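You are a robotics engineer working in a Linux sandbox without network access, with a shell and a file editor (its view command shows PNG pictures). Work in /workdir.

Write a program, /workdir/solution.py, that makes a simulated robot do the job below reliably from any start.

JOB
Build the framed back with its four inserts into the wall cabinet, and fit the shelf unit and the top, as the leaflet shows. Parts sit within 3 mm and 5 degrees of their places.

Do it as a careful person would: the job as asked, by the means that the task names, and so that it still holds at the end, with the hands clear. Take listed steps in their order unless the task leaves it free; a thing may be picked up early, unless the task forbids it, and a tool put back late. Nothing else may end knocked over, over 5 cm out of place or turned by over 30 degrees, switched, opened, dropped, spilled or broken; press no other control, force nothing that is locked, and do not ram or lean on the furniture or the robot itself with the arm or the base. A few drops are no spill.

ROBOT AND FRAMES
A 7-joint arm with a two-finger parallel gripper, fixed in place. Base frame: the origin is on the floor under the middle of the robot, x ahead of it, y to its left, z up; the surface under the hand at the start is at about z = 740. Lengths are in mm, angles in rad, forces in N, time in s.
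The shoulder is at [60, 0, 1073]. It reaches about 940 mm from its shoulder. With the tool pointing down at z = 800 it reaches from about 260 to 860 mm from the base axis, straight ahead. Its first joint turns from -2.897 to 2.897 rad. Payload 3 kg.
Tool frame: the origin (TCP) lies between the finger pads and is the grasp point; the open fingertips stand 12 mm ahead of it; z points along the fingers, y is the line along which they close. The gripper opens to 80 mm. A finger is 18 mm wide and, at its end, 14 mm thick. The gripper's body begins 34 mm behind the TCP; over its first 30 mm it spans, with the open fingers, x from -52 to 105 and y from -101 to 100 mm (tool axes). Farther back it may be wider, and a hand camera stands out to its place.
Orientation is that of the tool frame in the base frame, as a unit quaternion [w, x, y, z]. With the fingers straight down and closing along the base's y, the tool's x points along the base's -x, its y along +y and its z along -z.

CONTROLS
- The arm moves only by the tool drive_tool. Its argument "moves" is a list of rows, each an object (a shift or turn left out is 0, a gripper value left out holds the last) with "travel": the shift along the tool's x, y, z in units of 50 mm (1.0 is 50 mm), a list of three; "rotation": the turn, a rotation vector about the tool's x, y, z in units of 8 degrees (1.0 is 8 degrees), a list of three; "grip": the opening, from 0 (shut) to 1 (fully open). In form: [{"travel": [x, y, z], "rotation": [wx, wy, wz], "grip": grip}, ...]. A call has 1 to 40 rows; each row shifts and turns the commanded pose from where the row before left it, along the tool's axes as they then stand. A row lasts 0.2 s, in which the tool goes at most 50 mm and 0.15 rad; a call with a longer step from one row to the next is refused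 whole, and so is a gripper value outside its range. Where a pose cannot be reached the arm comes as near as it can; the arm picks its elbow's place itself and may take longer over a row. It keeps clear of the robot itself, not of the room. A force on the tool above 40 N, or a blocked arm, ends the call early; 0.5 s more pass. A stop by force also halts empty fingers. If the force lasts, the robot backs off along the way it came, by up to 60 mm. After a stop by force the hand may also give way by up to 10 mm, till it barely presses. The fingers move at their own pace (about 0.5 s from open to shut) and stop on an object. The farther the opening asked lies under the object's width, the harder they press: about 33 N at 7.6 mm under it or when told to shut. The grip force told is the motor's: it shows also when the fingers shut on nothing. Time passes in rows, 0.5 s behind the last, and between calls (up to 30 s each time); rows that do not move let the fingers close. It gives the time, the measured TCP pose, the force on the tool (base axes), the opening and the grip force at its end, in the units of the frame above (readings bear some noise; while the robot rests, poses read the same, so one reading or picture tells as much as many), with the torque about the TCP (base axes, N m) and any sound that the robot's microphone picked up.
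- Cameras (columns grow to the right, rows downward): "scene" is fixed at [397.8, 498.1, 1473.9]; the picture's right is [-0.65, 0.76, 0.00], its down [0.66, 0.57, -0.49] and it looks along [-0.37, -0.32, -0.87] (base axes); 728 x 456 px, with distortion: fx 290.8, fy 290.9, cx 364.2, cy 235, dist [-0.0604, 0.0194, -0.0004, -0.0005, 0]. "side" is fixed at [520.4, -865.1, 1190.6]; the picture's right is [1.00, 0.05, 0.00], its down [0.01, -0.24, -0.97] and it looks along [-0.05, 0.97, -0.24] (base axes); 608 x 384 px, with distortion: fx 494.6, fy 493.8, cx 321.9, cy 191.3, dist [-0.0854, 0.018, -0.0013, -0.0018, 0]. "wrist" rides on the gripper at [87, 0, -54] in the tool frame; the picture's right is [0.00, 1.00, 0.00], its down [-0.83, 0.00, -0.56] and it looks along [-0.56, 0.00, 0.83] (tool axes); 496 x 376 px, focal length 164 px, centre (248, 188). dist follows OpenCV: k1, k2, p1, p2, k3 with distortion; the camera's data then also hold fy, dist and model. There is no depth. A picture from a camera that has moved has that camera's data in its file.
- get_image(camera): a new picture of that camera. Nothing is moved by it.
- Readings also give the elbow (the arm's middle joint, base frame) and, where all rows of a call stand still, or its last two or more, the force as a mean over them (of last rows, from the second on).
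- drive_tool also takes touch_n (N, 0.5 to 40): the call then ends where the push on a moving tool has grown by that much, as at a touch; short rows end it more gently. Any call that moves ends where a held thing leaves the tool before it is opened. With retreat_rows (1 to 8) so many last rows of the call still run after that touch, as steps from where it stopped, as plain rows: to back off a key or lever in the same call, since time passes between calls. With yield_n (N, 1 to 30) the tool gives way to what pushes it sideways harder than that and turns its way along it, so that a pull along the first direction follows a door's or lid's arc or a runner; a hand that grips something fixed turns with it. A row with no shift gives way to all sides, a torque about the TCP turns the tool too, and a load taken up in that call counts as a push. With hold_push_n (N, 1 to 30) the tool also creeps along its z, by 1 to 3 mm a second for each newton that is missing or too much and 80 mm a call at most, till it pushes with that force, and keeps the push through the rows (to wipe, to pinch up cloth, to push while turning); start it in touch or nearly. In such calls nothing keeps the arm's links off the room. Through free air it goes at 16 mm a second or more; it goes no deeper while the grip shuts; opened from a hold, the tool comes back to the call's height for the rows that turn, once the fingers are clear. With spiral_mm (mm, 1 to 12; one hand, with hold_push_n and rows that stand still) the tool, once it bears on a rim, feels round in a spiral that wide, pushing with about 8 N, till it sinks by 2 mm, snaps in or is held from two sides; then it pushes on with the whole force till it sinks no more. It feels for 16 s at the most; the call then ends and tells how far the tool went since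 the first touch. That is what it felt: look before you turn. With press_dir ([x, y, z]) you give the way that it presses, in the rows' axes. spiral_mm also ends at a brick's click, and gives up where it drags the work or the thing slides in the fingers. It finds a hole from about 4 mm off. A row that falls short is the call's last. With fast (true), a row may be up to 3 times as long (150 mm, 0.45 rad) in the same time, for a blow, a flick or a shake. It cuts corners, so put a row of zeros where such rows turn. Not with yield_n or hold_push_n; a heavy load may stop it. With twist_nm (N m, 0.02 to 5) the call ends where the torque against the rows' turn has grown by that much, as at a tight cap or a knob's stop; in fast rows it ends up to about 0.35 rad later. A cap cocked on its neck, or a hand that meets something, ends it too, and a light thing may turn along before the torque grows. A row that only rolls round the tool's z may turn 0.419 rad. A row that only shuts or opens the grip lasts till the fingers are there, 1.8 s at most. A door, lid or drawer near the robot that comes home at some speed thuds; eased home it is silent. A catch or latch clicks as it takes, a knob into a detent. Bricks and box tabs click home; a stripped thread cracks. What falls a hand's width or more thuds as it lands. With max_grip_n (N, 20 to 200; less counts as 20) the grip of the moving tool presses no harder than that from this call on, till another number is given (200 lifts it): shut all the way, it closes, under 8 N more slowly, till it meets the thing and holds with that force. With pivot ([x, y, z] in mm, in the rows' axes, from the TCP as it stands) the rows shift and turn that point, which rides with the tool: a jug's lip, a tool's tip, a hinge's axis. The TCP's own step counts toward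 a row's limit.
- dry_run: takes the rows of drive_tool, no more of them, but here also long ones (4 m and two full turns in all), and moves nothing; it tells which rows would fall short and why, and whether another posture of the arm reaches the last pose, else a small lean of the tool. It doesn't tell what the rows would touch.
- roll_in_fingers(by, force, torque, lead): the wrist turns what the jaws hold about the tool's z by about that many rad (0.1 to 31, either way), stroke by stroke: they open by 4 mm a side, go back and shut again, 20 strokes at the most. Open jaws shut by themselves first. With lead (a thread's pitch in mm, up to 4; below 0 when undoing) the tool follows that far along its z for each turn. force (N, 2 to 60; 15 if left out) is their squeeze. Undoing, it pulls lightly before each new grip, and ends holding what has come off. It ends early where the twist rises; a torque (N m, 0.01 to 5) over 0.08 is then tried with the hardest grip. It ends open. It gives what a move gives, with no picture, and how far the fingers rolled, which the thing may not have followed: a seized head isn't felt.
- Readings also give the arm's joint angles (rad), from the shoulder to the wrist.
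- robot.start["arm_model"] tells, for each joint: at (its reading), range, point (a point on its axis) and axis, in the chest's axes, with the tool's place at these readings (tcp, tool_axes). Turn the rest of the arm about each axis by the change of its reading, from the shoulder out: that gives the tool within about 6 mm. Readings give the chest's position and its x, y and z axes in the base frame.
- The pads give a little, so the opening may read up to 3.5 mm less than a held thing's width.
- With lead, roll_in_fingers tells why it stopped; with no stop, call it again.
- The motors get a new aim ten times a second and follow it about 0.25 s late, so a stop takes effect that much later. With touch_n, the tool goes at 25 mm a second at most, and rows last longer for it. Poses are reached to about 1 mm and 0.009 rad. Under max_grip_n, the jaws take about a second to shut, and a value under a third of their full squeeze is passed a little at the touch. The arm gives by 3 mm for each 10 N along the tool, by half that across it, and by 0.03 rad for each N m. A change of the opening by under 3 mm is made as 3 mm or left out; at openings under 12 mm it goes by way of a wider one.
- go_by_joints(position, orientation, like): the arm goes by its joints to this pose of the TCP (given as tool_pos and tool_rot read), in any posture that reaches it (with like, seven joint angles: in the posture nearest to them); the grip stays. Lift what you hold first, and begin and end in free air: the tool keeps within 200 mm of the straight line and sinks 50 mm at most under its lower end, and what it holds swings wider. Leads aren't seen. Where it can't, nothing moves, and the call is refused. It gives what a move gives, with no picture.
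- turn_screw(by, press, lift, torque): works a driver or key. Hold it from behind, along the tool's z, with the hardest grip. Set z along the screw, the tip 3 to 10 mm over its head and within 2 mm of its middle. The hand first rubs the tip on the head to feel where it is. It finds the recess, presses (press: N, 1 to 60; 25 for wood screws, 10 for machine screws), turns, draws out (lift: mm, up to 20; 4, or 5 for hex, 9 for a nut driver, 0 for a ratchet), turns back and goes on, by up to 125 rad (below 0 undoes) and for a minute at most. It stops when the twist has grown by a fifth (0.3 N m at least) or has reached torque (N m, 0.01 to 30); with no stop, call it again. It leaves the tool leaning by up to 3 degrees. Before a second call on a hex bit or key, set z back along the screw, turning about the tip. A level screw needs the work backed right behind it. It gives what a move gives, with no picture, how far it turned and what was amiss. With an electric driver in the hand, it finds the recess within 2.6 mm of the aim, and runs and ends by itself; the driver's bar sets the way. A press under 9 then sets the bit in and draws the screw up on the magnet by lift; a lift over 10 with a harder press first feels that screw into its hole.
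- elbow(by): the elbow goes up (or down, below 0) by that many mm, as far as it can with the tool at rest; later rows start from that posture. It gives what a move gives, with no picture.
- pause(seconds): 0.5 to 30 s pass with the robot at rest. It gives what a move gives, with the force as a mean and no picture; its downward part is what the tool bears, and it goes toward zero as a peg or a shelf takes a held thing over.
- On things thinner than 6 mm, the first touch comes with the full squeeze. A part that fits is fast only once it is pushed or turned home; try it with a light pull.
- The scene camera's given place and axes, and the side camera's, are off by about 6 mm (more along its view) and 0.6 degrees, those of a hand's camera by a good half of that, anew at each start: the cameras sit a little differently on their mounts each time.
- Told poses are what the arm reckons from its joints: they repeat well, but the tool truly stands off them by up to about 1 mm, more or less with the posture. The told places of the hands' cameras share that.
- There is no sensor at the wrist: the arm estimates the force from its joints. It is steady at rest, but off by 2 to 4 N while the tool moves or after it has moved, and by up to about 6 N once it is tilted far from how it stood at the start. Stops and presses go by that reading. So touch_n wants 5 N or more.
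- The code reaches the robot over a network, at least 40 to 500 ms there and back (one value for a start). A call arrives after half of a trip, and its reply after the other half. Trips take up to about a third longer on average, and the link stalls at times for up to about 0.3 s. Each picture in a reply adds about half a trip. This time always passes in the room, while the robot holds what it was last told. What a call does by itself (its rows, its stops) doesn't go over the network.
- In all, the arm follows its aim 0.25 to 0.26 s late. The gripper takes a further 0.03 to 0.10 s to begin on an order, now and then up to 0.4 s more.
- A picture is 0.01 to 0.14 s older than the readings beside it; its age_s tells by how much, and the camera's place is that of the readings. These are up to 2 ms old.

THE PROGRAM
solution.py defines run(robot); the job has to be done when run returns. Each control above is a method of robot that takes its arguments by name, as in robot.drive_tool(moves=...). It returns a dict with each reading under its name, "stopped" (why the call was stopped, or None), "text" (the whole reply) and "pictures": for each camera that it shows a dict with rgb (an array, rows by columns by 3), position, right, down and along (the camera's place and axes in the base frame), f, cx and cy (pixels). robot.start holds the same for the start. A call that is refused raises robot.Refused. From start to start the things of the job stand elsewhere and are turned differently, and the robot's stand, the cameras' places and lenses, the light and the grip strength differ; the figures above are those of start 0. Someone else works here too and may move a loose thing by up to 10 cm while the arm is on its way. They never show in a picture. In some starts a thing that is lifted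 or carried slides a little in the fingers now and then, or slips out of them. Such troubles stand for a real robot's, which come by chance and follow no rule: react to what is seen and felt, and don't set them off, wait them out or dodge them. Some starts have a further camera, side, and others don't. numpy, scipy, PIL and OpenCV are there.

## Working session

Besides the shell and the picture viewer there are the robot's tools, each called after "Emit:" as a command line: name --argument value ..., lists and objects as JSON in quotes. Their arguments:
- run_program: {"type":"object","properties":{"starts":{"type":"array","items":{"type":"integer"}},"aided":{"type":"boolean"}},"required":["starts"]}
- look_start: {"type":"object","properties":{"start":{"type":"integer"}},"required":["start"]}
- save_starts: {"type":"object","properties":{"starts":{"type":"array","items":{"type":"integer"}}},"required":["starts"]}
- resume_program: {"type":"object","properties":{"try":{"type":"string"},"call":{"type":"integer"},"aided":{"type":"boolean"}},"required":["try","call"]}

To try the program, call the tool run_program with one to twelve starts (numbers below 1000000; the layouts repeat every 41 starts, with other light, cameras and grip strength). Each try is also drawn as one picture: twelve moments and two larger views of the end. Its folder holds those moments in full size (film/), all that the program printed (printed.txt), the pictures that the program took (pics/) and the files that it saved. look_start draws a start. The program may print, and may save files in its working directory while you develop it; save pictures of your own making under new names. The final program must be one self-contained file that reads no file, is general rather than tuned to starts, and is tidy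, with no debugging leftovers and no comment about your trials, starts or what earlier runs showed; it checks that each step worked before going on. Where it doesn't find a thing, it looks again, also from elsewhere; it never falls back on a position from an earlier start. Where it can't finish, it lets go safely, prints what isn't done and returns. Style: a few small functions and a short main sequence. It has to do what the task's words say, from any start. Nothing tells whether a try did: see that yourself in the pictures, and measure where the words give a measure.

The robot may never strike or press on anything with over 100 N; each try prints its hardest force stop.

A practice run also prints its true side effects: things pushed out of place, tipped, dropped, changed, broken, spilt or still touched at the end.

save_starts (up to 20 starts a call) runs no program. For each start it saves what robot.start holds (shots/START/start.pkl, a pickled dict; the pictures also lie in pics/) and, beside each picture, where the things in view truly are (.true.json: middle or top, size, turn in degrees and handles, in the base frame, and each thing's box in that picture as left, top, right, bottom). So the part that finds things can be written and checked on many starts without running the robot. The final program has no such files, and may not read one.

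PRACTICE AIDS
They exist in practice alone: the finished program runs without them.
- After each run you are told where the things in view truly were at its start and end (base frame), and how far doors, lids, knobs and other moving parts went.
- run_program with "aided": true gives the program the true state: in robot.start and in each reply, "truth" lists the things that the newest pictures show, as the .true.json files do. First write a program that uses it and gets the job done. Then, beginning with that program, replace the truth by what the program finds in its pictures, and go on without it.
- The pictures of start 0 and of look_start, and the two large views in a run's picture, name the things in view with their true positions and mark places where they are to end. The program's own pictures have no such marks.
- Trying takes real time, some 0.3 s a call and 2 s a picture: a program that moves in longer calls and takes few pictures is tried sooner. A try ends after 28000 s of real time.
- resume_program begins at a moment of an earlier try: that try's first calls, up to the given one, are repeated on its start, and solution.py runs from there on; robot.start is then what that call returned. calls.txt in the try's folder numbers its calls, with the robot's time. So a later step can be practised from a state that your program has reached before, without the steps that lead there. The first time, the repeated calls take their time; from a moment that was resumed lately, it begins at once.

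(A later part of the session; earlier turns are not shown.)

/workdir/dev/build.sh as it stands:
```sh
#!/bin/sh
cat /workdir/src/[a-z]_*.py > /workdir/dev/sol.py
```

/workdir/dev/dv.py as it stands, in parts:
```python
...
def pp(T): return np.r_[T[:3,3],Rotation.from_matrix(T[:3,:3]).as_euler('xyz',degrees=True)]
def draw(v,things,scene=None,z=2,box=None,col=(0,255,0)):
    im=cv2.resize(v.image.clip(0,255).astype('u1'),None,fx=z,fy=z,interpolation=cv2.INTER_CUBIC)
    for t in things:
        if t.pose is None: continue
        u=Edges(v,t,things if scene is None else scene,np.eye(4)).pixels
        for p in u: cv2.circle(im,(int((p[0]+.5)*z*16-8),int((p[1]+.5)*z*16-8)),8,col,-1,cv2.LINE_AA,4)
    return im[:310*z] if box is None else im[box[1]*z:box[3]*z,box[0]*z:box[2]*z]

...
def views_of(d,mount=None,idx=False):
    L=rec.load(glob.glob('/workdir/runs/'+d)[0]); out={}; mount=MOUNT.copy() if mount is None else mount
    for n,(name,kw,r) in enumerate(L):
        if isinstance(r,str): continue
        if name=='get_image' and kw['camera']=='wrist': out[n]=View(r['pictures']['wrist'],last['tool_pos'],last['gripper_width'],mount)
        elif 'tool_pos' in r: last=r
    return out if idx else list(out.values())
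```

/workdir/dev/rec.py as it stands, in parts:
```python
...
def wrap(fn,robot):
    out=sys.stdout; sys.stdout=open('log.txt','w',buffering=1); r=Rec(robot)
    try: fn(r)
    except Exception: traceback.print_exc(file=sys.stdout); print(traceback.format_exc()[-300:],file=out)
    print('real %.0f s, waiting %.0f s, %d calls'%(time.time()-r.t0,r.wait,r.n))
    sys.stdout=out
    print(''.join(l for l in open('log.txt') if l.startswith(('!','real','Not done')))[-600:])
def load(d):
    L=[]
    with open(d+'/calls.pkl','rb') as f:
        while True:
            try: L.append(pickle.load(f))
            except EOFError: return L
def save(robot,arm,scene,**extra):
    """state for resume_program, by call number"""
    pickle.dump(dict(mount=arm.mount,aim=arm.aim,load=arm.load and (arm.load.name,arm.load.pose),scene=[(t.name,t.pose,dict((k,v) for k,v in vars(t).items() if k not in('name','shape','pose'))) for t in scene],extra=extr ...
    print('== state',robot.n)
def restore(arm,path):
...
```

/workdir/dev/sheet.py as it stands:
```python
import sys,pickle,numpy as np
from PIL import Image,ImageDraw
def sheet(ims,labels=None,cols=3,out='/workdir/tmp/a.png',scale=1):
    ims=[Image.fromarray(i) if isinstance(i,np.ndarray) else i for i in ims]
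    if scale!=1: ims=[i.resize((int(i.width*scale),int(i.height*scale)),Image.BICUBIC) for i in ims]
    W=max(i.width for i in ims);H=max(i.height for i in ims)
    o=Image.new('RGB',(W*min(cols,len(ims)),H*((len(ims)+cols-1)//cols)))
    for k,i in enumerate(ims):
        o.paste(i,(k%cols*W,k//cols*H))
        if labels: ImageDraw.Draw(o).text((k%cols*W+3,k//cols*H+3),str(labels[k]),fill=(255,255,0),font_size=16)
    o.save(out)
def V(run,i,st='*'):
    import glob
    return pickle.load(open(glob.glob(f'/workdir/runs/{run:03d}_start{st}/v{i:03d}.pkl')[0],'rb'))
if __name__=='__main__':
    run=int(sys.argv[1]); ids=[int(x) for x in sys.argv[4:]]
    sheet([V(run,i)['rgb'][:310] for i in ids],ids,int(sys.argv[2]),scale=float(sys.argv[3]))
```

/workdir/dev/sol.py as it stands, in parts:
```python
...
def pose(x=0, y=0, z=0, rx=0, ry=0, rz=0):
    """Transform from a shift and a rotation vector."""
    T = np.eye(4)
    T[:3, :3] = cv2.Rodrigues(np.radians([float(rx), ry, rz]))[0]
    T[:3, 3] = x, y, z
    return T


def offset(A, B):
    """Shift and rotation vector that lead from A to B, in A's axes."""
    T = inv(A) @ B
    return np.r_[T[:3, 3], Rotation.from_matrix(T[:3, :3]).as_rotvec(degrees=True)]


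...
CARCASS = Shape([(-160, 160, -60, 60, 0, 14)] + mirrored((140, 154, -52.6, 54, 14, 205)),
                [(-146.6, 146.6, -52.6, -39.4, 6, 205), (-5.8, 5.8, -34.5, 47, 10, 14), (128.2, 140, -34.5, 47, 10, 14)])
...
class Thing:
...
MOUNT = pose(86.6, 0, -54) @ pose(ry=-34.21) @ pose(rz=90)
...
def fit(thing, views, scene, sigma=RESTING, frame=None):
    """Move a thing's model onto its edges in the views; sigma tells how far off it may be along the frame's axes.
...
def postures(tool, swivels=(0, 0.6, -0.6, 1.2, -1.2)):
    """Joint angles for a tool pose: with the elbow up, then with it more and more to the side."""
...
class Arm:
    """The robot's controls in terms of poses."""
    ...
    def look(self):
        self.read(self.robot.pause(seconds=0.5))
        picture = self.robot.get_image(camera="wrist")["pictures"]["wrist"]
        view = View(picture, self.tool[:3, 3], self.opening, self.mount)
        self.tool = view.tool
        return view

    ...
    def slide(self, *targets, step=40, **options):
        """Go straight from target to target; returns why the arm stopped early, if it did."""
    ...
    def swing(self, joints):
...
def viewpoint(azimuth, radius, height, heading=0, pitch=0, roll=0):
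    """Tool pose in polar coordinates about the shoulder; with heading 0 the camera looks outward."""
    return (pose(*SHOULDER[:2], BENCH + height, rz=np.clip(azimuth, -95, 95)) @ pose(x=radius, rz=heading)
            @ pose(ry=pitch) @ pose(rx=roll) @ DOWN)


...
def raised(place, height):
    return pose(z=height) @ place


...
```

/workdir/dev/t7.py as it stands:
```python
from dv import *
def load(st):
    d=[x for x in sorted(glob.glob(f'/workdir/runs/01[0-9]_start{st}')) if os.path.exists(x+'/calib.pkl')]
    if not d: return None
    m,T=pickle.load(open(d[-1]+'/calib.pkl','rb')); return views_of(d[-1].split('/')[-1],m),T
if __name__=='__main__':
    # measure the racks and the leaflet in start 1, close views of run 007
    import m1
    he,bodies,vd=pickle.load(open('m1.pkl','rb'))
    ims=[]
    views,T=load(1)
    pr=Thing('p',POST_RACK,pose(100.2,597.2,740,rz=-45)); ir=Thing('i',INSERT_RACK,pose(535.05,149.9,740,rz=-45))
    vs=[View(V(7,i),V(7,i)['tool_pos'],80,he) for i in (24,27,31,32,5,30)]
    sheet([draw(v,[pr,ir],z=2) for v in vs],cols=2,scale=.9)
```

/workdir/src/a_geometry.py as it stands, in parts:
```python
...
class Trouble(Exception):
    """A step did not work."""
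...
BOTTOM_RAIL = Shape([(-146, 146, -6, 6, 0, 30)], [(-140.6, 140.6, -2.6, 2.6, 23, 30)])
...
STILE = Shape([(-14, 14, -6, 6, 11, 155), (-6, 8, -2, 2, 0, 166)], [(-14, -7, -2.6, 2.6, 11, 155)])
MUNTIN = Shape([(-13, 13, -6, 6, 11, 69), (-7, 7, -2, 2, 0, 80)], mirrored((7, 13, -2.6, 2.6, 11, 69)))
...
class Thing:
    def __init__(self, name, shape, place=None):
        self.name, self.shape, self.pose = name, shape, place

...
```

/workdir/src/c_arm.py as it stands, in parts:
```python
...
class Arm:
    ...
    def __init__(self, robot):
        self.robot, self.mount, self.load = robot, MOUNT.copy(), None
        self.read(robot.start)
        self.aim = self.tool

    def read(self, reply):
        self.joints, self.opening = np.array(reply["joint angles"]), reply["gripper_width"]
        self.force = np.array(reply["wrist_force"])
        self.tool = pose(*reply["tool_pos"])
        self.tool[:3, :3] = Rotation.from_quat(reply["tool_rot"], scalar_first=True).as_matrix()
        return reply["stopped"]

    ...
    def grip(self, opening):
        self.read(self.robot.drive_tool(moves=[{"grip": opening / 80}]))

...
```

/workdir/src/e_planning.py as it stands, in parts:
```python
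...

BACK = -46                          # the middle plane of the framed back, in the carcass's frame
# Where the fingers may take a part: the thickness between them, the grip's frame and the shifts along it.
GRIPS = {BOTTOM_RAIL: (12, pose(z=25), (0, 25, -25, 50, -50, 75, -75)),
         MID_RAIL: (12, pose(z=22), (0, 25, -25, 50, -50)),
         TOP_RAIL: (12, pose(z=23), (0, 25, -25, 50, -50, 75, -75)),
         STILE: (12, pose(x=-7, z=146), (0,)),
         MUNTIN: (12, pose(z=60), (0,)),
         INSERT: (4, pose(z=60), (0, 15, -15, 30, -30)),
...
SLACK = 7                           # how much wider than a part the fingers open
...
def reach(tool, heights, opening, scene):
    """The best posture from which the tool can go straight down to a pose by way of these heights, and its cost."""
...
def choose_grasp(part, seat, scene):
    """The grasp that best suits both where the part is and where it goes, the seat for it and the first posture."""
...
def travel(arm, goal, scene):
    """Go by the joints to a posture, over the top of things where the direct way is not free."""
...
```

Emit:
resume_program --try "014_start1" --call 53

```text
start 1: the program ran to its end; ended at 108 s after 26 calls; force stops 0; side effects: wc rail low is still touched; picture: runs/015_start1/film.png
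truly, at the start (base frame, mm): wall cabinet carcass middle [329.0, 315.0, 847.0], turned -38.0 degrees; long rail middle [286.0, 548.0, 755.0], turned 48.0 degrees; long rail middle [172.0, 603.0, 755.0], turned 48.0 degrees; tenoned rail middle [219.0, 574.0, 754.0], turned 45.0 degrees; long stile middle [119.0, 617.0, 828.0], turned 135.0 degrees; short muntin middle [42.0, 540.0, 785.0], turned -45.0 degrees; long stile middle [157.0, 655.0, 828.0], turned -45.0 degrees; short muntin middle [81.0, 578.0, 785.0], turned -45.0 degrees; cherry insert middle [588.0, 204.0, 777.0], turned -45.0 degrees; cherry insert middle [553.0, 168.0, 777.0], turned -45.0 degrees; cherry insert middle [518.0, 133.0, 777.0], turned -45.0 degrees; cherry insert middle [482.0, 98.0, 777.0], turned -45.0 degrees; shelf unit middle [733.0, 236.0, 788.0], turned 13.0 degrees; cabinet top board middle [554.0, 486.0, 759.0], turned 83.0 degrees
truly, at the end (base frame, mm): wall cabinet carcass middle [329.0, 315.0, 847.0], turned -38.0 degrees; long rail middle [307.0, 276.0, 947.0], turned 142.0 degrees; long rail middle [172.0, 603.0, 755.0], turned 48.0 degrees; tenoned rail middle [219.0, 574.0, 754.0], turned 45.0 degrees; long stile middle [119.0, 617.0, 828.0], turned 135.0 degrees; short muntin middle [42.0, 540.0, 785.0], turned -45.0 degrees; long stile middle [157.0, 655.0, 828.0], turned -45.0 degrees; short muntin middle [81.0, 578.0, 785.0], turned -45.0 degrees; cherry insert middle [588.0, 204.0, 777.0], turned -45.0 degrees; cherry insert middle [553.0, 168.0, 777.0], turned -45.0 degrees; cherry insert middle [518.0, 133.0, 777.0], turned -45.0 degrees; cherry insert middle [482.0, 98.0, 777.0], turned -45.0 degrees; shelf unit middle [733.0, 236.0, 788.0], turned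 13.0 degrees; cabinet top board middle [554.0, 486.0, 759.0], turned 83.0 degrees
real 35 s, waiting 34 s, 26 calls
```

```bash
cd /workdir && cat runs/015_start1/log.txt | sed 's/p=\[[^]]*\]//'; ls runs/015_start1/film; cd dev; python -c "
from dv import *
from PIL import Image
vs=views_of('015_start1')
sheet([draw(v,[],z=2) for v in vs[1:]],cols=2,scale=.8)"
```

```text
  #2 picture
hand 0.9270981326466069 [-0.13 -0.03  0.23 -0.01  0.22  0.06] carc 0.9555676837288594 [ 0.12 -0.79  0.15  0.09  0.    0.12]
  #3 drive t=86.0  F=[-0.5, 0.0, 0.9] T=[-0.12, 0.06, -0.02] w=11.9 
  want (3, -1, 202) is [  2.9   -0.96 202.48  -0.02   0.2   -0.13]
  #4 drive t=87.2  F=[-1.9, 0.2, 2.6] T=[0.0, -0.33, 0.12] w=11.9 
  want (3, -1, 198) is [  2.85  -1.01 198.67   0.03  -0.28  -0.16]
  #5 drive t=88.2  F=[-2.2, -1.0, 5.6] T=[-0.07, -0.29, 0.17] w=11.9 
  want (3, -1, 196) is [  2.87  -1.09 197.87  -0.01  -0.17  -0.16]
  #6 drive t=89.2  F=[-1.9, 0.5, 3.5] T=[-0.22, -0.31, 0.14] w=11.9 
  want (3, -1, 194) is [  2.78  -0.9  194.87  -0.01  -0.17  -0.16]
  #7 drive t=90.2  F=[-2.3, 0.8, 2.6] T=[-0.18, -0.45, 0.19] w=11.9 
  want (3, -1, 192) is [  2.55  -0.97 192.67   0.03  -0.28  -0.16]
  #8 drive t=91.0  F=[-1.5, 0.8, 2.3] T=[-0.18, -0.27, 0.13] w=11.9 
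  want (3, -1, 190) is [  2.51  -0.87 190.57   0.03  -0.28  -0.16]
  #10 picture
hand 0.8986950192047706 [ 1.18 -0.03  0.69 -0.02 -3.07  0.06] carc 0.9592920370931871 [ 0.12 -0.41  0.28  0.07 -0.02  0.07]
  #11 drive t=94.2  F=[-1.4, -0.5, -0.1] T=[0.06, -0.15, -0.13] w=11.9 
  want (3, -1, 206) is [  2.9   -0.72 206.08  -0.02   0.2   -0.13]
  #13 picture
hand 0.9070589767243005 [ 1.17 -0.02  0.75 -0.02 -3.08  0.05] carc 0.9198433552765372 [-0.3  -0.37  0.08  0.08  0.02  0.08]
  #14 drive t=96.5  F=[0.1, -0.5, 0.3] T=[0.22, 0.02, 0.03] w=11.9 
  want (-2, -1, 206, 0, 3, 0) is [ -2.27  -1.35 205.39   0.32   3.11   0.  ]
  #15 drive t=97.7  F=[-0.5, -0.8, 0.8] T=[0.1, -0.03, 0.09] w=11.9 
  want (-2, -1, 200, 0, 3, 0) is [ -2.16  -0.87 199.89   0.32   3.11   0.  ]
  #16 drive t=98.7  F=[-2.1, 0.0, 0.7] T=[0.05, -0.06, -0.1] w=11.9 
  want (0, -1, 200, 0, 3, 0) is [  0.33  -0.97 199.72   0.32   3.11   0.  ]
  #17 drive t=99.8  F=[-1.6, 0.6, 0.9] T=[-0.17, -0.02, -0.13] w=11.9 
  want (1, -1, 200, 0, 3, 0) is [  1.33  -0.96 199.43   0.32   3.11   0.  ]
  #18 drive t=100.6  F=[-1.5, 0.1, 0.4] T=[-0.24, -0.1, 0.0] w=11.9 
  want (2, -1, 200, 0, 3, 0) is [  2.38  -1.16 199.24   0.32   3.11   0.  ]
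  #19 drive t=101.6  F=[-1.2, -0.3, -0.2] T=[-0.11, -0.08, -0.01] w=11.9 
  want (3, -1, 200, 0, 3, 0) is [  3.52  -0.53 200.15   0.32   3.11   0.  ]
  #20 drive t=102.6  F=[-1.2, -0.9, -0.4] T=[0.02, -0.08, 0.06] w=11.9 
  want (4, -1, 200, 0, 3, 0) is [  4.56  -0.74 200.06   0.32   3.11   0.  ]
  #22 picture
hand 0.8979934201113206 [ 1.24 -0.01  0.63 -0.02 -3.2   0.04] carc 0.9190288653757763 [-0.51 -0.56  0.19  0.1   0.04  0.05]
  #23 drive t=105.2  F=[-0.6, -1.0, 0.0] T=[0.18, -0.07, 0.19] w=11.9 
  want (3, -1, 196, 0, 0, 0) is [  3.57  -0.39 196.08   0.14  -0.24  -0.15]
  #24 drive t=107.0  F=[-1.7, -0.4, 2.2] T=[-0.12, -0.2, -0.09] w=11.9 
  want (3, -1, 185, 0, 0, 0) is [  3.55  -0.86 184.77   0.15  -0.61  -0.3 ]
  #26 picture
hand 0.8727916436233588 [ 1.89 -0.04  1.   -0.02 -4.89  0.05] carc 0.9621902232167816 [-0.02 -0.52  0.25  0.05 -0.03  0.06]
real 35 s, waiting 34 s, 26 calls
00_0s.png
01_6s.png
02_19s.png
03_27s.png
04_58s.png
05_63s.png
06_74s.png
07_79s.png
08_90s.png
09_95s.png
10_107s.png
11_108s.png
```

View /workdir/tmp/a.png

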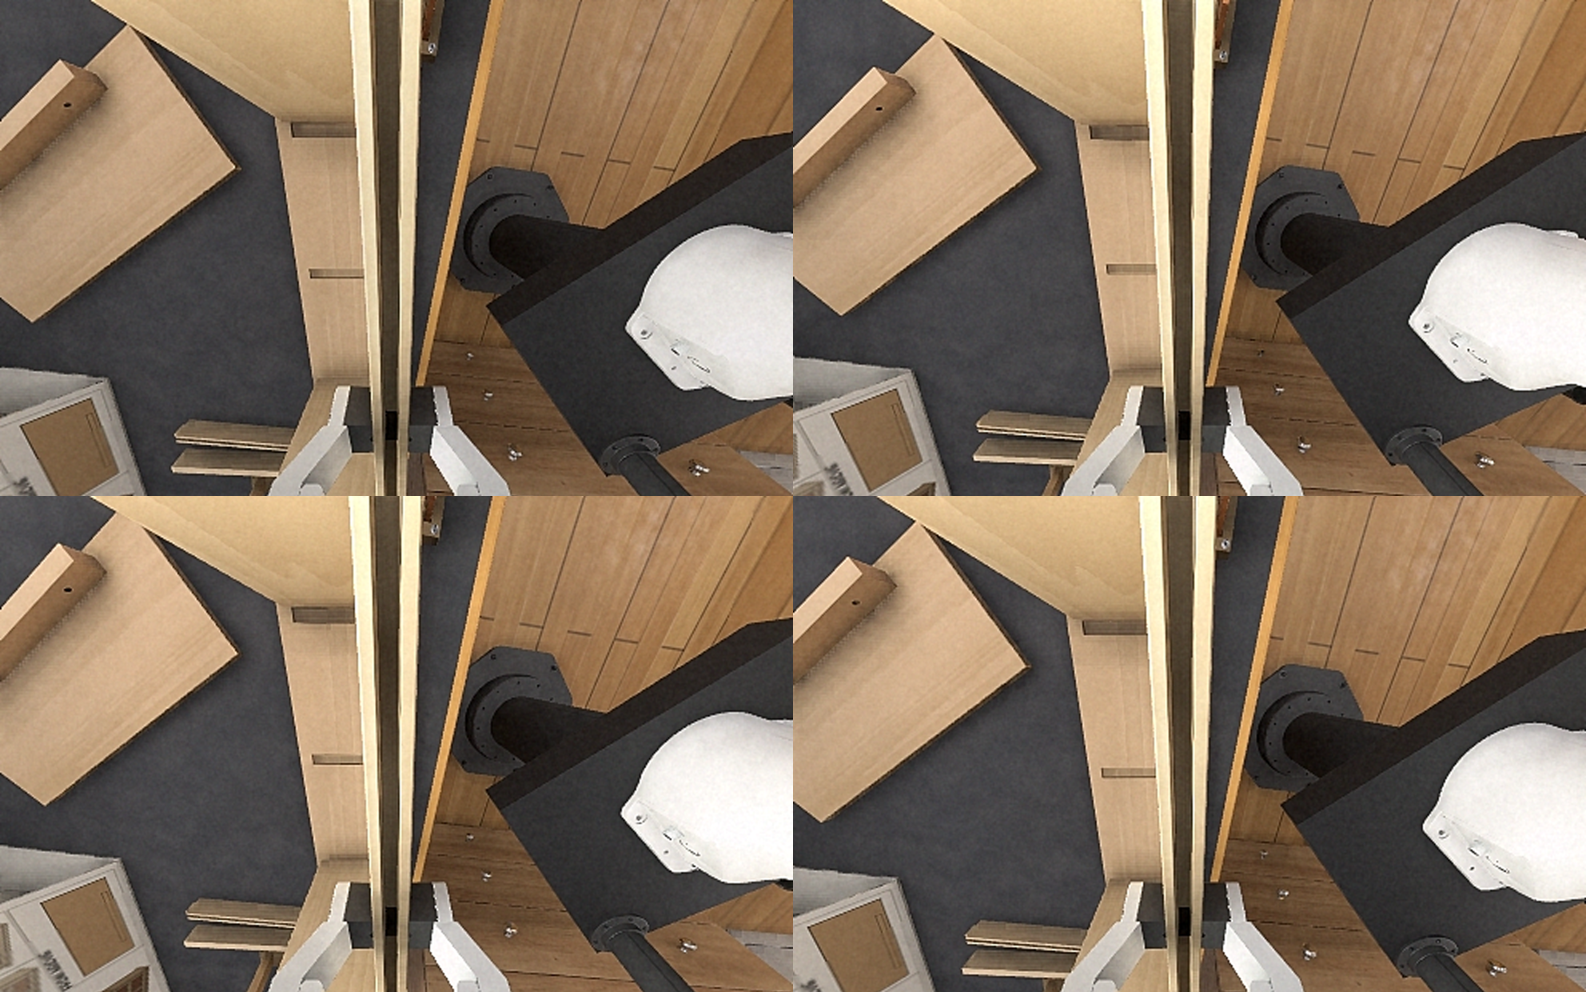

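```bash
cd /workdir && cat > dev/ex.py <<'E'
import rec
from sol import *
class Ex:
    """experiment helper: positions of the held part relative to its seat, in carcass axes"""
    def __init__(s,arm,scene,seat):
        s.arm,s.scene,s.seat,s.carcass=arm,scene,seat,scene[0]; s.o=pose(*seat[:3,3])
    def tool(s,*p): return s.carcass.pose@s.o@pose(*p)@inv(s.o)@s.seat@inv(s.arm.load.pose)
    def at(s): return offset(s.carcass.pose@s.o,s.arm.tool@s.arm.load.pose@inv(s.seat)@s.o)
    def go(s,*ps,**kw):
        r=s.arm.slide(*[s.tool(*p) for p in ps],**kw)
        R=s.carcass.pose[:3,:3].T
        print('  want',ps[-1],'is',s.at(),'F',R@s.arm.force); return r
    def check(s,update=False):
        arm=s.arm; v=arm.look(); t=Thing('r',arm.load.shape,arm.tool@arm.load.pose); c=Thing('c',CARCASS,s.carcass.pose)
        print('hand %.2f'%fit(t,[v],s.scene,(1,1,2,.3,3,.3),arm.tool),offset(arm.load.pose,inv(arm.tool)@t.pose),'carc %.2f'%fit(c,[v],[t]+s.scene[1:],(2,2,.3,.1,.1,1)),offset(s.carcass.pose,c.pose))
        if update: arm.load.pose=inv(arm.tool)@t.pose
E
cat > solution.py <<'E'
import sys; sys.path.insert(0,'/workdir/dev')
from ex import *
def main(robot):
    arm=Arm(robot)
    scene,ex=rec.restore(arm,'/workdir/runs/014_start1/state53.pkl'); e=Ex(arm,scene,ex['seat']); go=e.go
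    print(offset(np.eye(4),scene[0].pose))
    go((0,-25,202),(0,-25,14),step=25); e.check()
    go((-2,-25,14,0,0,3),(-2,-10,14,0,0,3),step=3)
    for x in (-1,0,1,2,3): go((x,-10,14,0,0,3),step=1)
    e.check()
    go((1.5,-10,14,0,0,3),(1.5,-4,14),step=1)
    for x in (0,-1,-2,-3,0): go((x,-4,14),step=1)
    for y in (-2,-1,0,1,2,3): go((0,y,14),step=1)
    e.check()
    go((0,0.7,14),step=1)
    for z in (9,6,3,0,-2,-4): go((0,.7,z),step=1)
    e.check()
def run(robot): rec.wrap(main,robot)
E
```

```text
(no output)
```

Emit:
resume_program --try "014_start1" --call 53

```text
start 1: the program ran to its end; ended at 120 s after 34 calls; force stops 0; side effects: wc rail low is still touched; picture: runs/016_start1/film.png
truly, at the start (base frame, mm): wall cabinet carcass middle [329.0, 315.0, 847.0], turned -38.0 degrees; long rail middle [286.0, 548.0, 755.0], turned 48.0 degrees; long rail middle [172.0, 603.0, 755.0], turned 48.0 degrees; tenoned rail middle [219.0, 574.0, 754.0], turned 45.0 degrees; long stile middle [119.0, 617.0, 828.0], turned 135.0 degrees; short muntin middle [42.0, 540.0, 785.0], turned -45.0 degrees; long stile middle [157.0, 655.0, 828.0], turned -45.0 degrees; short muntin middle [81.0, 578.0, 785.0], turned -45.0 degrees; cherry insert middle [588.0, 204.0, 777.0], turned -45.0 degrees; cherry insert middle [553.0, 168.0, 777.0], turned -45.0 degrees; cherry insert middle [518.0, 133.0, 777.0], turned -45.0 degrees; cherry insert middle [482.0, 98.0, 777.0], turned -45.0 degrees; shelf unit middle [733.0, 236.0, 788.0], turned 13.0 degrees; cabinet top board middle [554.0, 486.0, 759.0], turned 83.0 degrees
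truly, at the end (base frame, mm): wall cabinet carcass middle [331.0, 317.0, 847.0], turned -38.0 degrees; long rail middle [302.0, 280.0, 762.0], turned 142.0 degrees; long rail middle [172.0, 603.0, 755.0], turned 48.0 degrees; tenoned rail middle [219.0, 574.0, 754.0], turned 45.0 degrees; long stile middle [119.0, 617.0, 828.0], turned 135.0 degrees; short muntin middle [42.0, 540.0, 785.0], turned -45.0 degrees; long stile middle [157.0, 655.0, 828.0], turned -45.0 degrees; short muntin middle [81.0, 578.0, 785.0], turned -45.0 degrees; cherry insert middle [588.0, 204.0, 777.0], turned -45.0 degrees; cherry insert middle [553.0, 168.0, 777.0], turned -45.0 degrees; cherry insert middle [518.0, 133.0, 777.0], turned -45.0 degrees; cherry insert middle [482.0, 98.0, 777.0], turned -45.0 degrees; shelf unit middle [733.0, 236.0, 788.0], turned 13.0 degrees; cabinet top board middle [554.0, 486.0, 759.0], turned 83.0 degrees; scrap tray middle [635.0, 48.0, 751.0], turned -45.0 degrees; split insert middle [742.0, 358.0, 742.0], turned -45.0 degrees
real 49 s, waiting 49 s, 34 calls
```

```bash
cd /workdir && cat runs/016_start1/log.txt | grep -v '#.*w=11.9 $'
```

```text
[329.53 314.45 739.81  -0.41   0.79 -37.66]
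  want (0, -25, 14) is [ -0.24 -23.82  13.57  -0.02   0.2   -0.13] F [-0.39 -0.18  1.39]
  #3 picture
hand 0.89 [ 0.08 -0.04 -0.25 -0.01 -0.09 -0.  ] carc 0.91 [ 0.67 -0.79  0.58  0.08 -0.09  0.13]
  want (-2, -10, 14, 0, 0, 3) is [-1.71 -9.19 14.62  0.    0.17  3.01] F [-0.53 -1.29  0.48]
  want (-1, -10, 14, 0, 0, 3) is [-1.58 -9.35 14.61  0.    0.17  3.01] F [-0.45 -1.23  0.48]
  want (0, -10, 14, 0, 0, 3) is [ 0.16 -9.64 14.33  0.    0.17  3.01] F [-0.46 -1.87  0.07]
  want (1, -10, 14, 0, 0, 3) is [ 0.81 -9.42 14.14  0.03  0.06  3.12] F [-2.6  -1.37 -0.34]
  want (2, -10, 14, 0, 0, 3) is [ 1.31 -9.41 14.14  0.03  0.06  3.12] F [-3.11 -1.39  0.35]
  want (3, -10, 14, 0, 0, 3) is [ 2.59 -9.43 14.16  0.03  0.06  3.12] F [-3.3  -0.65  0.76]
  #11 picture
hand 0.88 [-0.28 -0.07  0.5  -0.01  0.48  0.04] carc 0.91 [ 2.25 -0.85  0.73  0.07 -0.25  0.79]
  want (1.5, -4, 14) is [ 2.17 -3.4  14.32 -0.03  0.2  -0.02] F [ 0.59 -0.43 -0.5 ]
  want (0, -4, 14) is [ 0.86 -3.01 14.11 -0.02  0.2  -0.13] F [ 2.55 -0.68 -0.28]
  want (-1, -4, 14) is [-0.65 -3.44 14.59  0.02  0.09 -0.12] F [ 2.07 -1.06  0.51]
  want (-2, -4, 14) is [-1.23 -3.24 14.19 -0.02  0.2  -0.13] F [ 2.3  -0.88  0.71]
  want (-3, -4, 14) is [-2.67 -3.11 14.37  0.02  0.09 -0.12] F [ 2.06 -0.56  0.62]
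  want (0, -4, 14) is [-0.75 -3.61 13.99  0.09  0.13  0.25] F [-3.23 -0.73  0.36]
  want (0, -2, 14) is [ 0.35 -1.78 14.12  0.02  0.09 -0.12] F [-2.11 -1.37  0.46]
  want (0, -1, 14) is [ 0.38 -0.56 14.23  0.07  0.23  0.1 ] F [-2.91 -2.63  0.44]
  want (0, 0, 14) is [ 0.12  0.76 14.34  0.08  0.23 -0.01] F [-1.38 -2.45 -0.64]
  want (0, 1, 14) is [ 0.31  1.66 14.26  0.08  0.23 -0.01] F [-1.24 -2.47 -0.64]
  want (0, 2, 14) is [ 0.48  2.43 14.07  0.08  0.23 -0.01] F [-1.56 -2.21 -1.04]
  want (0, 3, 14) is [ 0.14  3.19 14.17  0.09  0.24 -0.11] F [-0.25 -3.1  -0.44]
  #25 picture
hand 0.88 [-0.02 -0.02 -0.2  -0.    0.13  0.02] carc 0.89 [ 0.54  2.84  0.78  0.08 -0.16  0.18]
  want (0, 0.7, 14) is [ 0.18  1.82 14.56  0.08  0.23 -0.01] F [-1.08  0.43 -0.61]
  want (0, 0.7, 9) is [ 0.26  1.52  9.05  0.08  0.23 -0.01] F [-1.18 -0.28  0.38]
  want (0, 0.7, 6) is [ 0.34  1.56  7.15  0.1  -0.24  0.21] F [-0.26  0.3   1.6 ]
  want (0, 0.7, 3) is [ 0.15  1.96  3.76  0.09  0.24 -0.11] F [-1.09  1.55  1.11]
  want (0, 0.7, 0) is [ 0.57  1.99  0.86 -0.01 -0.17 -0.16] F [-1.86 -1.06  1.57]
  want (0, 0.7, -2) is [-0.25  1.79  0.45  0.1  -0.13 -0.15] F [-2.11 -2.66  6.05]
  want (0, 0.7, -4) is [-0.32  1.82  0.35  0.17  0.02 -0.11] F [-0.15 -4.07 13.26]
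  #34 picture
hand 0.87 [ 0.07 -0.06  0.08 -0.01 -0.21  0.05] carc 0.90 [ 0.33  1.95  0.75  0.09 -0.16  0.27]
real 49 s, waiting 49 s, 34 calls
```

```bash
cd /workdir/dev && python - <<'E'
from dv import *
from t7 import load
for st in range(0,40,3):
    L=load(st)
    if L: print(st,pp(L[1]),offset(MOUNT,L[0][0].mount))
S=pickle.load(open('/workdir/runs/014_start1/state28.pkl','rb'))
print(offset(MOUNT,S['mount']))
for n,T,_ in S['scene']: print(n,pp(T))
S=pickle.load(open('/workdir/runs/014_start1/state53.pkl','rb')); print(pp(S['scene'][0][1]))
E
```

```text
0 [413.34 240.31 738.82  -0.06  -0.06 -45.46] [ 1.16  1.8  -5.86  0.37  0.05  0.23]
3 [457.62 242.59 738.73  -0.04   0.03 -49.95] [-0.58  1.98 -1.93 -0.05 -0.29  0.49]
6 [430.52 416.82 739.04   0.12  -0.02 114.94] [-3.4   1.4   6.19 -0.16  0.07  0.02]
9 [382.82 360.86 739.08  -0.01   0.02 -38.68] [-1.04 -3.57 -6.9   0.09 -0.11  0.05]
12 [374.35 347.1  739.33  -0.09  -0.01 -39.73] [-2.22  1.28  8.53  0.19 -0.13  0.22]
15 [438.52 305.18 739.52   0.05   0.05 -42.79] [-0.79  0.03  0.73  0.09 -0.4   0.04]
18 [394.61 357.42 740.46   0.05   0.03 141.44] [ 1.95 -0.86 -1.41 -0.13 -0.02  0.09]
21 [502.44 424.04 739.48  -0.06   0.02 -56.48] [-1.86  0.83  1.47  0.02  0.2   0.18]
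24 [304.45 426.84 740.26  -0.07  -0.06 130.2 ] [1.41 0.75 7.   0.12 0.16 0.04]
30 [516.22 371.77 738.99   0.1   -0.03 138.25] [ 2.32 -0.7  -3.1   0.02 -0.2   0.2 ]
36 [444.32 432.76 740.89   0.01  -0.03 -42.29] [-1.78 -0.1   0.11  0.22  0.19  0.13]
39 [465.4  335.11 739.49   0.06  -0.03 -42.92] [-3.22 -1.26  1.62  0.19  0.43  0.22]
[ 1.7  -2.57 -1.27  0.26  0.11 -0.1 ]
carcass [329.13 314.07 739.94  -0.03   0.03 -37.85]
leaflet [272.42 823.88 744.14 -30.23  -0.13 -46.49]
top [554.36 484.67 739.54   0.01   0.03  82.85]
shelf unit [733.03 235.1  739.56  -0.06  -0.06  13.4 ]
insert rack [535.11 149.66 739.72   0.13   0.06 134.93]
insert [588.21 202.63 742.54   0.13   0.06 134.93]
insert [552.81 167.32 742.66   0.13   0.06 134.93]
insert [517.41 132.01 742.78   0.13   0.06 134.93]
insert [482.01  96.7  742.89   0.13   0.06 134.93]
post rack [100.1  597.24 740.29  -0.05   0.08 -45.03]
muntin [ 42.8  540.   745.36  -0.05   0.08 -45.03]
muntin [ 81.01 578.16 745.31  -0.05   0.08 -45.03]
stile [119.22 616.32 745.27   0.05  -0.08 134.97]
stile [157.42 654.48 745.22  -0.05   0.08 -45.03]
bottom rail [ 285.74  547.22  740.22   -0.05   -0.06 -131.89]
middle rail [ 219.57  573.3   740.43    0.02   -0.02 -135.08]
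top rail [171.69 602.13 740.26   0.11  -0.02  47.75]
[329.53 314.45 739.81  -0.63   0.6  -37.66]
```

```bash
cd /workdir && ls src runs | tail -12
```

```text
013_start39
014_start1
015_start1
016_start1

src:
a_geometry.py
b_vision.py
c_arm.py
d_survey.py
e_planning.py
f_handling.py
```

```bash
cd /workdir && cat > solution.py <<'E'
import sys; sys.path.insert(0,'/workdir/dev')
from ex import *
import pickle
def main(robot):
    arm=Arm(robot); rng=np.random.default_rng(0); R=[]
    for k,(r,hd,tilt) in enumerate([(430,90,0),(560,-80,12),(600,10,0),(420,170,-12)]):
        T0=viewpoint(30,r,270,hd,tilt); arm.swing(next(postures(T0)))
        for rep in range(4):
            for mode in 'ABCD':
                T=pose(*rng.normal(size=3)*2)@T0
                arm.slide(pose(*rng.normal(size=2)*3,20)@T@pose(0,0,0,*rng.normal(size=3)*.5))
                lag=np.zeros(6); n=0
                def to(h,gain=0,pre=(),**kw):
                    t=raised(T,h); arm.slide(*pre,t@pose(*lag),step=3,**kw); e=offset(t,arm.tool); lag[:]-=gain*e; return e
                if mode=='A': to(8); E=[to(0),to(-3)]
                if mode=='B': to(12,.7); to(7,.7); to(3,.5); E=[to(0),to(-3)]
                if mode=='C':
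                    to(8,.8)
                    for n in range(5):
                        e=to(3,.8)
                        if norm(e[:2])<.25 and abs(e[3:]).max()<.15: lag[:]+=.8*e; break
                    E=[to(0),to(-3)]
                if mode=='D':
                    def wig(h): return [pose(a*np.cos(2.1*i),a*np.sin(2.1*i),h+a*2)@T@pose(*lag)@pose(0,0,0,*(a*.4*np.cos(2.1*i+np.arange(3)*2))) for i,a in enumerate(np.linspace(1.5,.3,7))]
                    to(8,1,wig(8)); E=[to(0,0,wig(0)),to(-3)]
                R.append((k,mode,n,E)); print('R',k,mode,n,*E)
    pickle.dump(R,open('R.pkl','wb'))
def run(robot): rec.wrap(main,robot)
E
```

```text
(no output)
```

Emit:
run_program --starts '[2,3]'

```text
start 2: the program ran to its end; ended at 423 s after 369 calls; force stops 0; side effects: none; picture: runs/017_start2/film.png
truly, at the start (base frame, mm): 
truly, at the end (base frame, mm): 
real 206 s, waiting 205 s, 369 calls

start 3: the program ran to its end; ended at 420 s after 368 calls; force stops 0; side effects: none; picture: runs/017_start3/film.png
truly, at the start (base frame, mm): 
truly, at the end (base frame, mm): 
real 207 s, waiting 206 s, 368 calls
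```

```bash
cd /workdir && python - <<'E'
import pickle,numpy as np,glob
np.set_printoptions(suppress=True,precision=2,linewidth=170)
for d in sorted(glob.glob('runs/017_*')):
    R=pickle.load(open(d+'/R.pkl','rb'))
    for m in 'ABCD':
        E=np.array([r[3] for r in R if r[1]==m]); print(m,np.sqrt((E[:,0]**2).mean(0)),abs(E[:,0]).max(0),np.sqrt((E[:,1]**2).mean(0)),np.mean([r[2] for r in R if r[1]==m]))
E
grep '^R . [AC]' runs/017_start2/log.txt | sort | head -16
```

```text
A [0.56 0.3  0.54 0.16 0.18 0.14] [1.26 0.59 0.95 0.29 0.38 0.35] [0.52 0.31 0.58 0.16 0.18 0.14] 0.0
B [0.25 0.35 0.38 0.2  0.17 0.22] [0.78 0.78 0.76 0.35 0.39 0.41] [0.27 0.4  0.38 0.2  0.16 0.22] 0.0
C [0.27 0.28 0.41 0.21 0.22 0.23] [0.6  0.61 0.87 0.36 0.56 0.41] [0.28 0.32 0.34 0.19 0.21 0.22] 3.8125
D [0.32 0.34 0.49 0.21 0.21 0.18] [0.63 0.88 1.01 0.34 0.43 0.35] [0.34 0.35 0.37 0.2  0.21 0.18] 0.0
A [0.55 0.55 0.66 0.14 0.21 0.15] [1.21 1.52 1.39 0.26 0.44 0.35] [0.47 0.57 0.73 0.14 0.21 0.15] 0.0
B [0.28 0.4  0.39 0.14 0.14 0.22] [0.67 0.95 0.7  0.37 0.25 0.44] [0.25 0.45 0.58 0.13 0.14 0.21] 0.0
C [0.32 0.28 0.45 0.17 0.15 0.16] [0.71 0.57 0.8  0.31 0.35 0.29] [0.33 0.28 0.35 0.17 0.13 0.16] 3.75
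D [0.43 0.38 0.36 0.18 0.13 0.15] [1.04 0.74 0.78 0.35 0.27 0.26] [0.47 0.4  0.31 0.19 0.13 0.15] 0.0
R 0 A 0 [ 0.07  0.24  0.53 -0.06 -0.1   0.  ] [-0.14  0.    0.43 -0.06 -0.1   0.  ]
R 0 A 0 [ 0.28 -0.13  0.47 -0.26  0.02  0.  ] [ 0.74 -0.32  0.17 -0.26  0.02  0.  ]
R 0 A 0 [ 0.95 -0.59  0.72 -0.02 -0.26 -0.1 ] [ 0.92 -0.73  0.42 -0.02 -0.26 -0.1 ]
R 0 A 0 [0.27 0.2  0.28 0.06 0.1  0.1 ] [ 0.49  0.22 -0.12  0.06  0.1   0.1 ]
R 0 C 4 [ 0.03  0.21 -0.56 -0.14  0.21  0.  ] [ 0.1  -0.1  -0.56 -0.14  0.21  0.  ]
R 0 C 4 [ 0.08 -0.14  0.49 -0.26  0.02  0.41] [ 0.13 -0.22  0.49 -0.26  0.02  0.41]
R 0 C 4 [ 0.44 -0.43 -0.38 -0.36  0.07 -0.25] [ 0.27 -0.53 -0.38 -0.36  0.07 -0.25]
R 0 C 4 [-0.04 -0.26 -0.29 -0.06 -0.1   0.1 ] [ 0.08 -0.08 -0.19 -0.06 -0.1   0.1 ]
R 1 A 0 [ 0.77  0.33  0.1  -0.02  0.18 -0.02] [ 0.44  0.49  0.33 -0.02  0.18 -0.02]
R 1 A 0 [-0.01  0.3  -0.19  0.13  0.23 -0.  ] [ 0.13  0.37 -0.47  0.13  0.23 -0.  ]
R 1 A 0 [-0.16 -0.28  0.48 -0.22  0.01 -0.09] [ 0.1   0.13  0.13 -0.22  0.01 -0.09]
R 1 A 0 [-0.74  0.06  0.09  0.   -0.08 -0.17] [-0.35 -0.11 -0.44  0.   -0.08 -0.17]
R 1 C 4 [ 0.01 -0.34  0.01  0.02  0.02  0.09] [ 0.07 -0.42  0.02  0.02  0.02  0.09]
R 1 C 4 [ 0.14 -0.07 -0.1   0.25  0.18 -0.14] [ 0.11  0.22 -0.52  0.1   0.12 -0.16]
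R 1 C 4 [ 0.34  0.34 -0.34 -0.11 -0.56  0.03] [ 0.48  0.53  0.1  -0.11 -0.56  0.03]
R 1 C 4 [-0.17 -0.05 -0.01 -0.05 -0.08  0.34] [-0.27 -0.11  0.08 -0.05 -0.08  0.34]
```

```bash
cd /workdir/src && python - <<'E'
s=open('c_arm.py').read()
s=s.replace("self.robot, self.mount, self.load = robot, MOUNT.copy(), None","self.robot, self.mount, self.load, self.lag = robot, MOUNT.copy(), None, np.zeros(3)")
open('c_arm.py','w').write(s)
s=open('e_planning.py').read()
s=s.replace("BACK = -46 ","BACK = -46 ")
open('e_planning.py','w').write(s)
E
cat > f_handling.py <<'E'
# ---------------------------------------------------------------- handling

LEVEL = (2, 2, 0.6, 0.01, 0.01, 0.6)


def approach(arm, goal, heights, **options):
    """Bring the load, or else the tool, down over a pose in steps, each making good what the one before missed."""
    held = arm.load.pose if arm.load else np.eye(4)
    for height in heights:
        target = raised(goal, height)
        stopped = arm.slide(pose(*arm.lag) @ target @ inv(held), step=6, **options)
        print("   approach", height, offset(target, arm.tool @ held))
        if stopped:
            return stopped
        arm.lag += 0.7 * (target - arm.tool @ held)[:3, 3] * (1, 1, 0)
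    return None


def observe(arm, scene):
    """Take a picture and bring the load's pose in the hand and the cabinet's pose up to date."""
    view, carcass, screens = arm.look(), scene[0], scene
    if arm.load:
        held = Thing(arm.load.name, arm.load.shape, arm.tool @ arm.load.pose)
        score = fit(held, [view], scene, (1, 0.5, 1, 0.3, 2, 0.3), arm.tool)
        print("   hand fit %.2f" % score, offset(inv(arm.load.pose), inv(held.pose) @ arm.tool))
        arm.load.pose, screens = inv(arm.tool) @ held.pose, scene + [held]
    before = carcass.pose
    score = fit(carcass, [view], screens, LEVEL)
    print("   carcass fit %.2f" % score, offset(before, carcass.pose))
    for thing in scene:
        if thing.seat is not None:
            thing.pose = carcass.pose @ inv(before) @ thing.pose
            score = fit(thing, [view], screens, (0.5, 0.5, 0.5, 0.15, 0.15, 0.15))
            print("      %s %.2f" % (thing.name, score), offset(pose(*thing.seat[:3, 3]), inv(carcass.pose) @ thing.pose @ inv(thing.seat) @ pose(*thing.seat[:3, 3])))
    return view


def pick(arm, part, seat, scene):
    grasp, seat, joints = choose_grasp(part, seat, scene)
    thickness = GRIPS[part.shape][0]
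    travel(arm, joints, scene)
    arm.grip(thickness + SLACK)
    before = part.pose
    view = arm.look()
    print("   far fit", fit(part, [view], scene), offset(before, part.pose))
    arm.slide(raised(part.pose @ grasp, 35))
    before = part.pose
    near = arm.look()
    print("   near fit", fit(part, [view, near], scene, (1, 1, 0.7, 0.3, 0.3, 0.5)), offset(before, part.pose))
    arm.lag[:] = 0
    if approach(arm, part.pose @ grasp, (0,), touch_n=8):
        raise Trouble("the fingers met something")
    arm.grip(0)
    arm.load = Thing(part.name, part.shape, inv(arm.tool) @ part.pose)
    print("   gripped", arm.opening, offset(part.pose @ grasp, arm.tool))
    arm.slide(raised(arm.aim, 25), step=10)
    arm.slide(raised(arm.aim, 95))
    scene.remove(part)
    return seat


def release(arm, part, seat, scene):
    arm.grip(GRIPS[part.shape][0] + SLACK)
    part.pose, part.seat, arm.load = arm.tool @ arm.load.pose, seat, None
    scene.append(part)
    arm.slide(raised(arm.tool, 25), step=10)
    arm.slide(raised(arm.aim, 60))
    observe(arm, scene)


E
sed -i 's/self.name, self.shape, self.pose = name, shape, place/self.name, self.shape, self.pose, self.seat = name, shape, place, None/' a_geometry.py
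cd ../dev && sh build.sh && cat >> ex.py <<'E'
    def hover(s,*p):
        T=s.tool(*p); _,q=reach(T,(max(40,225-s.seat[2,3]-p[2]),20),s.arm.opening,s.scene)
        travel(s.arm,q,s.scene); observe(s.arm,s.scene); s.arm.lag[:]=0
        s.arm.slide(s.tool(*p),step=25); observe(s.arm,s.scene)
    def down(s,heights,*p,**kw): return approach(s.arm,s.carcass.pose@s.o@pose(*p)@inv(s.o)@s.seat,heights,**kw)
def fresh(scene,shape): return [t for t in scene if t.shape is shape and t.seat is None][-1]
E
cat > ../solution.py <<'E'
import sys; sys.path.insert(0,'/workdir/dev')
from ex import *
def main(robot):
    arm=Arm(robot)
    scene,_=rec.restore(arm,'/workdir/runs/014_start1/state28.pkl')
    part=fresh(scene,BOTTOM_RAIL); seat=pick(arm,part,pose(0,BACK,7),scene); e=Ex(arm,scene,seat)
    e.hover(0,-22,13)
    e.go((-2,-22,13,0,0,3),(-2,-10,13,0,0,3),(1.5,-10,13,0,0,3),(1.5,-4,13),(1,1.5,13),(0.5,.9,13),step=2)
    observe(arm,scene)
    e.down((10,)); e.down((-3,),touch_n=7)
    release(arm,part,seat,scene); rec.save(robot,arm,scene)
    for x,rz in((-132,180),(132,0)):
        part=fresh(scene,STILE); seat=pick(arm,part,pose(x,BACK,26,rz=rz),scene); e=Ex(arm,scene,seat)
        e.hover(-3*np.sign(x),-2,22)
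        e.down((18,15,13)); e.down((-3,),touch_n=7); observe(arm,scene)
        if e.at()[2]>2: rec.save(robot,arm,scene,seat=seat); return
        release(arm,part,seat,scene); rec.save(robot,arm,scene)
    part=fresh(scene,MUNTIN); seat=pick(arm,part,pose(0,BACK,26),scene); e=Ex(arm,scene,seat)
    e.hover(0,0,22); rec.save(robot,arm,scene,seat=seat)
    for y in (0,1,-1,1.5,-1.5,2,-2,2.5,-2.5):
        print('TEST',y)
        e.down((18,15,13),0,y); e.down((6,),0,y,touch_n=10); e.go((0,y,22),step=5); observe(arm,scene)
def run(robot): rec.wrap(main,robot)
E
```

```text
(no output)
```

Emit:
resume_program --try "014_start1" --call 28

```text
start 1: the program ran to its end; ended at 108 s after 53 calls; force stops 0; side effects: wc stile1 is still touched; picture: runs/018_start1/film.png
truly, at the start (base frame, mm): wall cabinet carcass middle [329.0, 315.0, 847.0], turned -38.0 degrees; long rail middle [286.0, 548.0, 755.0], turned 48.0 degrees; long rail middle [172.0, 603.0, 755.0], turned 48.0 degrees; tenoned rail middle [219.0, 574.0, 754.0], turned 45.0 degrees; long stile middle [119.0, 617.0, 828.0], turned 135.0 degrees; short muntin middle [42.0, 540.0, 785.0], turned -45.0 degrees; long stile middle [157.0, 655.0, 828.0], turned -45.0 degrees; short muntin middle [81.0, 578.0, 785.0], turned -45.0 degrees; cherry insert middle [588.0, 204.0, 777.0], turned -45.0 degrees; cherry insert middle [553.0, 168.0, 777.0], turned -45.0 degrees; cherry insert middle [518.0, 133.0, 777.0], turned -45.0 degrees; cherry insert middle [482.0, 98.0, 777.0], turned -45.0 degrees; shelf unit middle [733.0, 236.0, 788.0], turned 13.0 degrees; cabinet top board middle [554.0, 486.0, 759.0], turned 83.0 degrees
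truly, at the end (base frame, mm): wall cabinet carcass middle [330.0, 315.0, 847.0], turned -38.0 degrees; long rail middle [301.0, 279.0, 762.0], turned 142.0 degrees; long rail middle [172.0, 603.0, 755.0], turned 48.0 degrees; tenoned rail middle [219.0, 574.0, 754.0], turned 45.0 degrees; long stile middle [119.0, 617.0, 828.0], turned 135.0 degrees; short muntin middle [42.0, 540.0, 785.0], turned -45.0 degrees; long stile middle [199.0, 356.0, 854.0], turned 143.0 degrees; short muntin middle [81.0, 578.0, 785.0], turned -45.0 degrees; cherry insert middle [588.0, 204.0, 777.0], turned -45.0 degrees; cherry insert middle [553.0, 168.0, 777.0], turned -45.0 degrees; cherry insert middle [518.0, 133.0, 777.0], turned -45.0 degrees; cherry insert middle [482.0, 98.0, 777.0], turned -45.0 degrees; shelf unit middle [733.0, 236.0, 788.0], turned 13.0 degrees; cabinet top board middle [554.0, 486.0, 759.0], turned 83.0 degrees
real 96 s, waiting 92 s, 53 calls
```

```bash
cd /workdir && cat runs/018_start1/log.txt | grep -v '#.*w=[0-9.]* $' | grep -v picture | sed 's/p=\[[^]]*\]//'
```

```text
   grasp bottom rail 3.7 [  -0.      0.    -25.     18.82    0.   -179.01] [  0. -46.   7.   0.   0.   0.] [1.13 0.47 0.03 1.89 0.06 0.99 0.28]
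   travel 12 15 2
   far fit 0.9681437677527485 [-0.4   0.26 -0.37 -0.   -0.02  0.01]
   near fit 0.9673706586695807 [ 0.06 -0.13 -0.18 -0.   -0.01 -0.01]
   approach 0 [-0.22  0.12 -0.39 -0.06  0.05 -0.23]
   gripped 11.9 [-0.19  0.12 -0.48 -0.06  0.05 -0.23]
   travel 12 15 2
   hand fit 0.93 [ 0.05  0.02 -0.25 -0.03 -0.2   0.18]
   carcass fit 0.95 [-0.13  0.14 -0.11  0.    0.    0.  ]
   hand fit 0.88 [-0.03 -0.1   0.16  0.    0.3   0.  ]
   carcass fit 0.94 [-0.    0.29 -0.08 -0.   -0.    0.08]
  want (0.5, 0.9, 13) is [ 0.59  1.23 12.6   0.03 -0.05  0.05] F [ 0.81 -0.39 -0.6 ]
   hand fit 0.87 [ 0.01  0.   -0.06  0.    0.31  0.02]
   carcass fit 0.97 [ 0.51  0.71  0.2  -0.   -0.    0.2 ]
   approach 10 [-0.11  0.55 -0.46 -0.08  0.22 -0.14]
  #24 drive t=73.4  F=[-0.6, 0.0, 0.6] T=[0.1, -0.13, 0.11] w=11.9 stopped in row 3: the force on the tool changed by as much a
   approach -3 [-0.46 -0.29  2.44  0.03  0.26 -0.13]
   carcass fit 0.92 [ 0.22 -0.42 -0.25  0.    0.   -0.05]
      bottom rail 0.95 [-0.61 -0.44 -0.82 -0.2  -0.15 -0.03]
== state 29
   grasp stile 3.8 [   7.      0.   -146.     18.82    0.   -179.01] [-132.  -46.   26.    0.    0.  180.] [ 1.53  0.49 -0.08  1.51 -0.13  1.27 -0.84]
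   travel 37 36 2
   far fit 0.8780824586153605 [-0.38  0.11  0.    0.03 -0.   -0.18]
   near fit 0.8867195019537729 [ 0.09 -0.01  0.01 -0.06 -0.05  0.35]
   approach 0 [-0.07 -0.13 -0.39 -0.07 -0.25  0.17]
   gripped 11.9 [-0.08 -0.06 -0.7  -0.1   0.26  0.17]
   travel 18 21 1
   hand fit 0.86 [-0.95 -0.31  1.05  0.02  0.02  0.12]
   carcass fit 0.83 [-0.04  0.45  0.26 -0.   -0.   -0.08]
      bottom rail 0.38 [-0.61 -0.51 -0.82 -0.2  -0.15 -0.02]
   hand fit 0.52 [-0.54  0.52 -0.26 -0.79 -2.47 -0.16]
   carcass fit 0.73 [-0.71 -1.8   0.56  0.   -0.    0.52]
      bottom rail 0.49 [-0.61 -0.15 -0.82 -0.2  -0.15  0.04]
   approach 18 [ 0.62  0.3  -0.18  0.03 -0.   -0.2 ]
   approach 15 [-0.14 -0.03  0.12  0.03 -0.   -0.2 ]
   approach 13 [-0.2   0.05 -0.08  0.03 -0.   -0.2 ]
  #51 drive t=106.3  F=[0.3, -0.2, -1.5] T=[0.06, 0.02, 0.01] w=11.9 stopped in row 3: the force on the tool changed by as much a
   approach -3 [-0.26 -0.36  8.42  0.03 -0.   -0.2 ]
   hand fit 0.58 [ 0.02 -0.2   0.5  -0.03 -0.2  -0.  ]
   carcass fit 0.80 [ 0.02 -0.67  0.12  0.   -0.   -0.16]
      bottom rail 0.64 [-0.61 -0.01 -0.82 -0.21 -0.15  0.06]
== state 53
real 96 s, waiting 92 s, 53 calls
```

```bash
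cd /workdir/dev && python - <<'E'
from dv import *
import rec
class A: pass
a=A(); a.mount=MOUNT.copy()
scene,ex=rec.restore(a,'/workdir/runs/018_start1/state53.pkl')
vs=views_of('018_start1',a.mount)
ims=[]
for v in vs[-5:]:
    ims.append(draw(v,[],z=2))
held=Thing('h',STILE,vs[-1].tool@a.load.pose)
ims.append(draw(vs[-1],scene+[held],z=2))
sheet(ims,cols=2,scale=.85)
E
```

```text
(no output)
```

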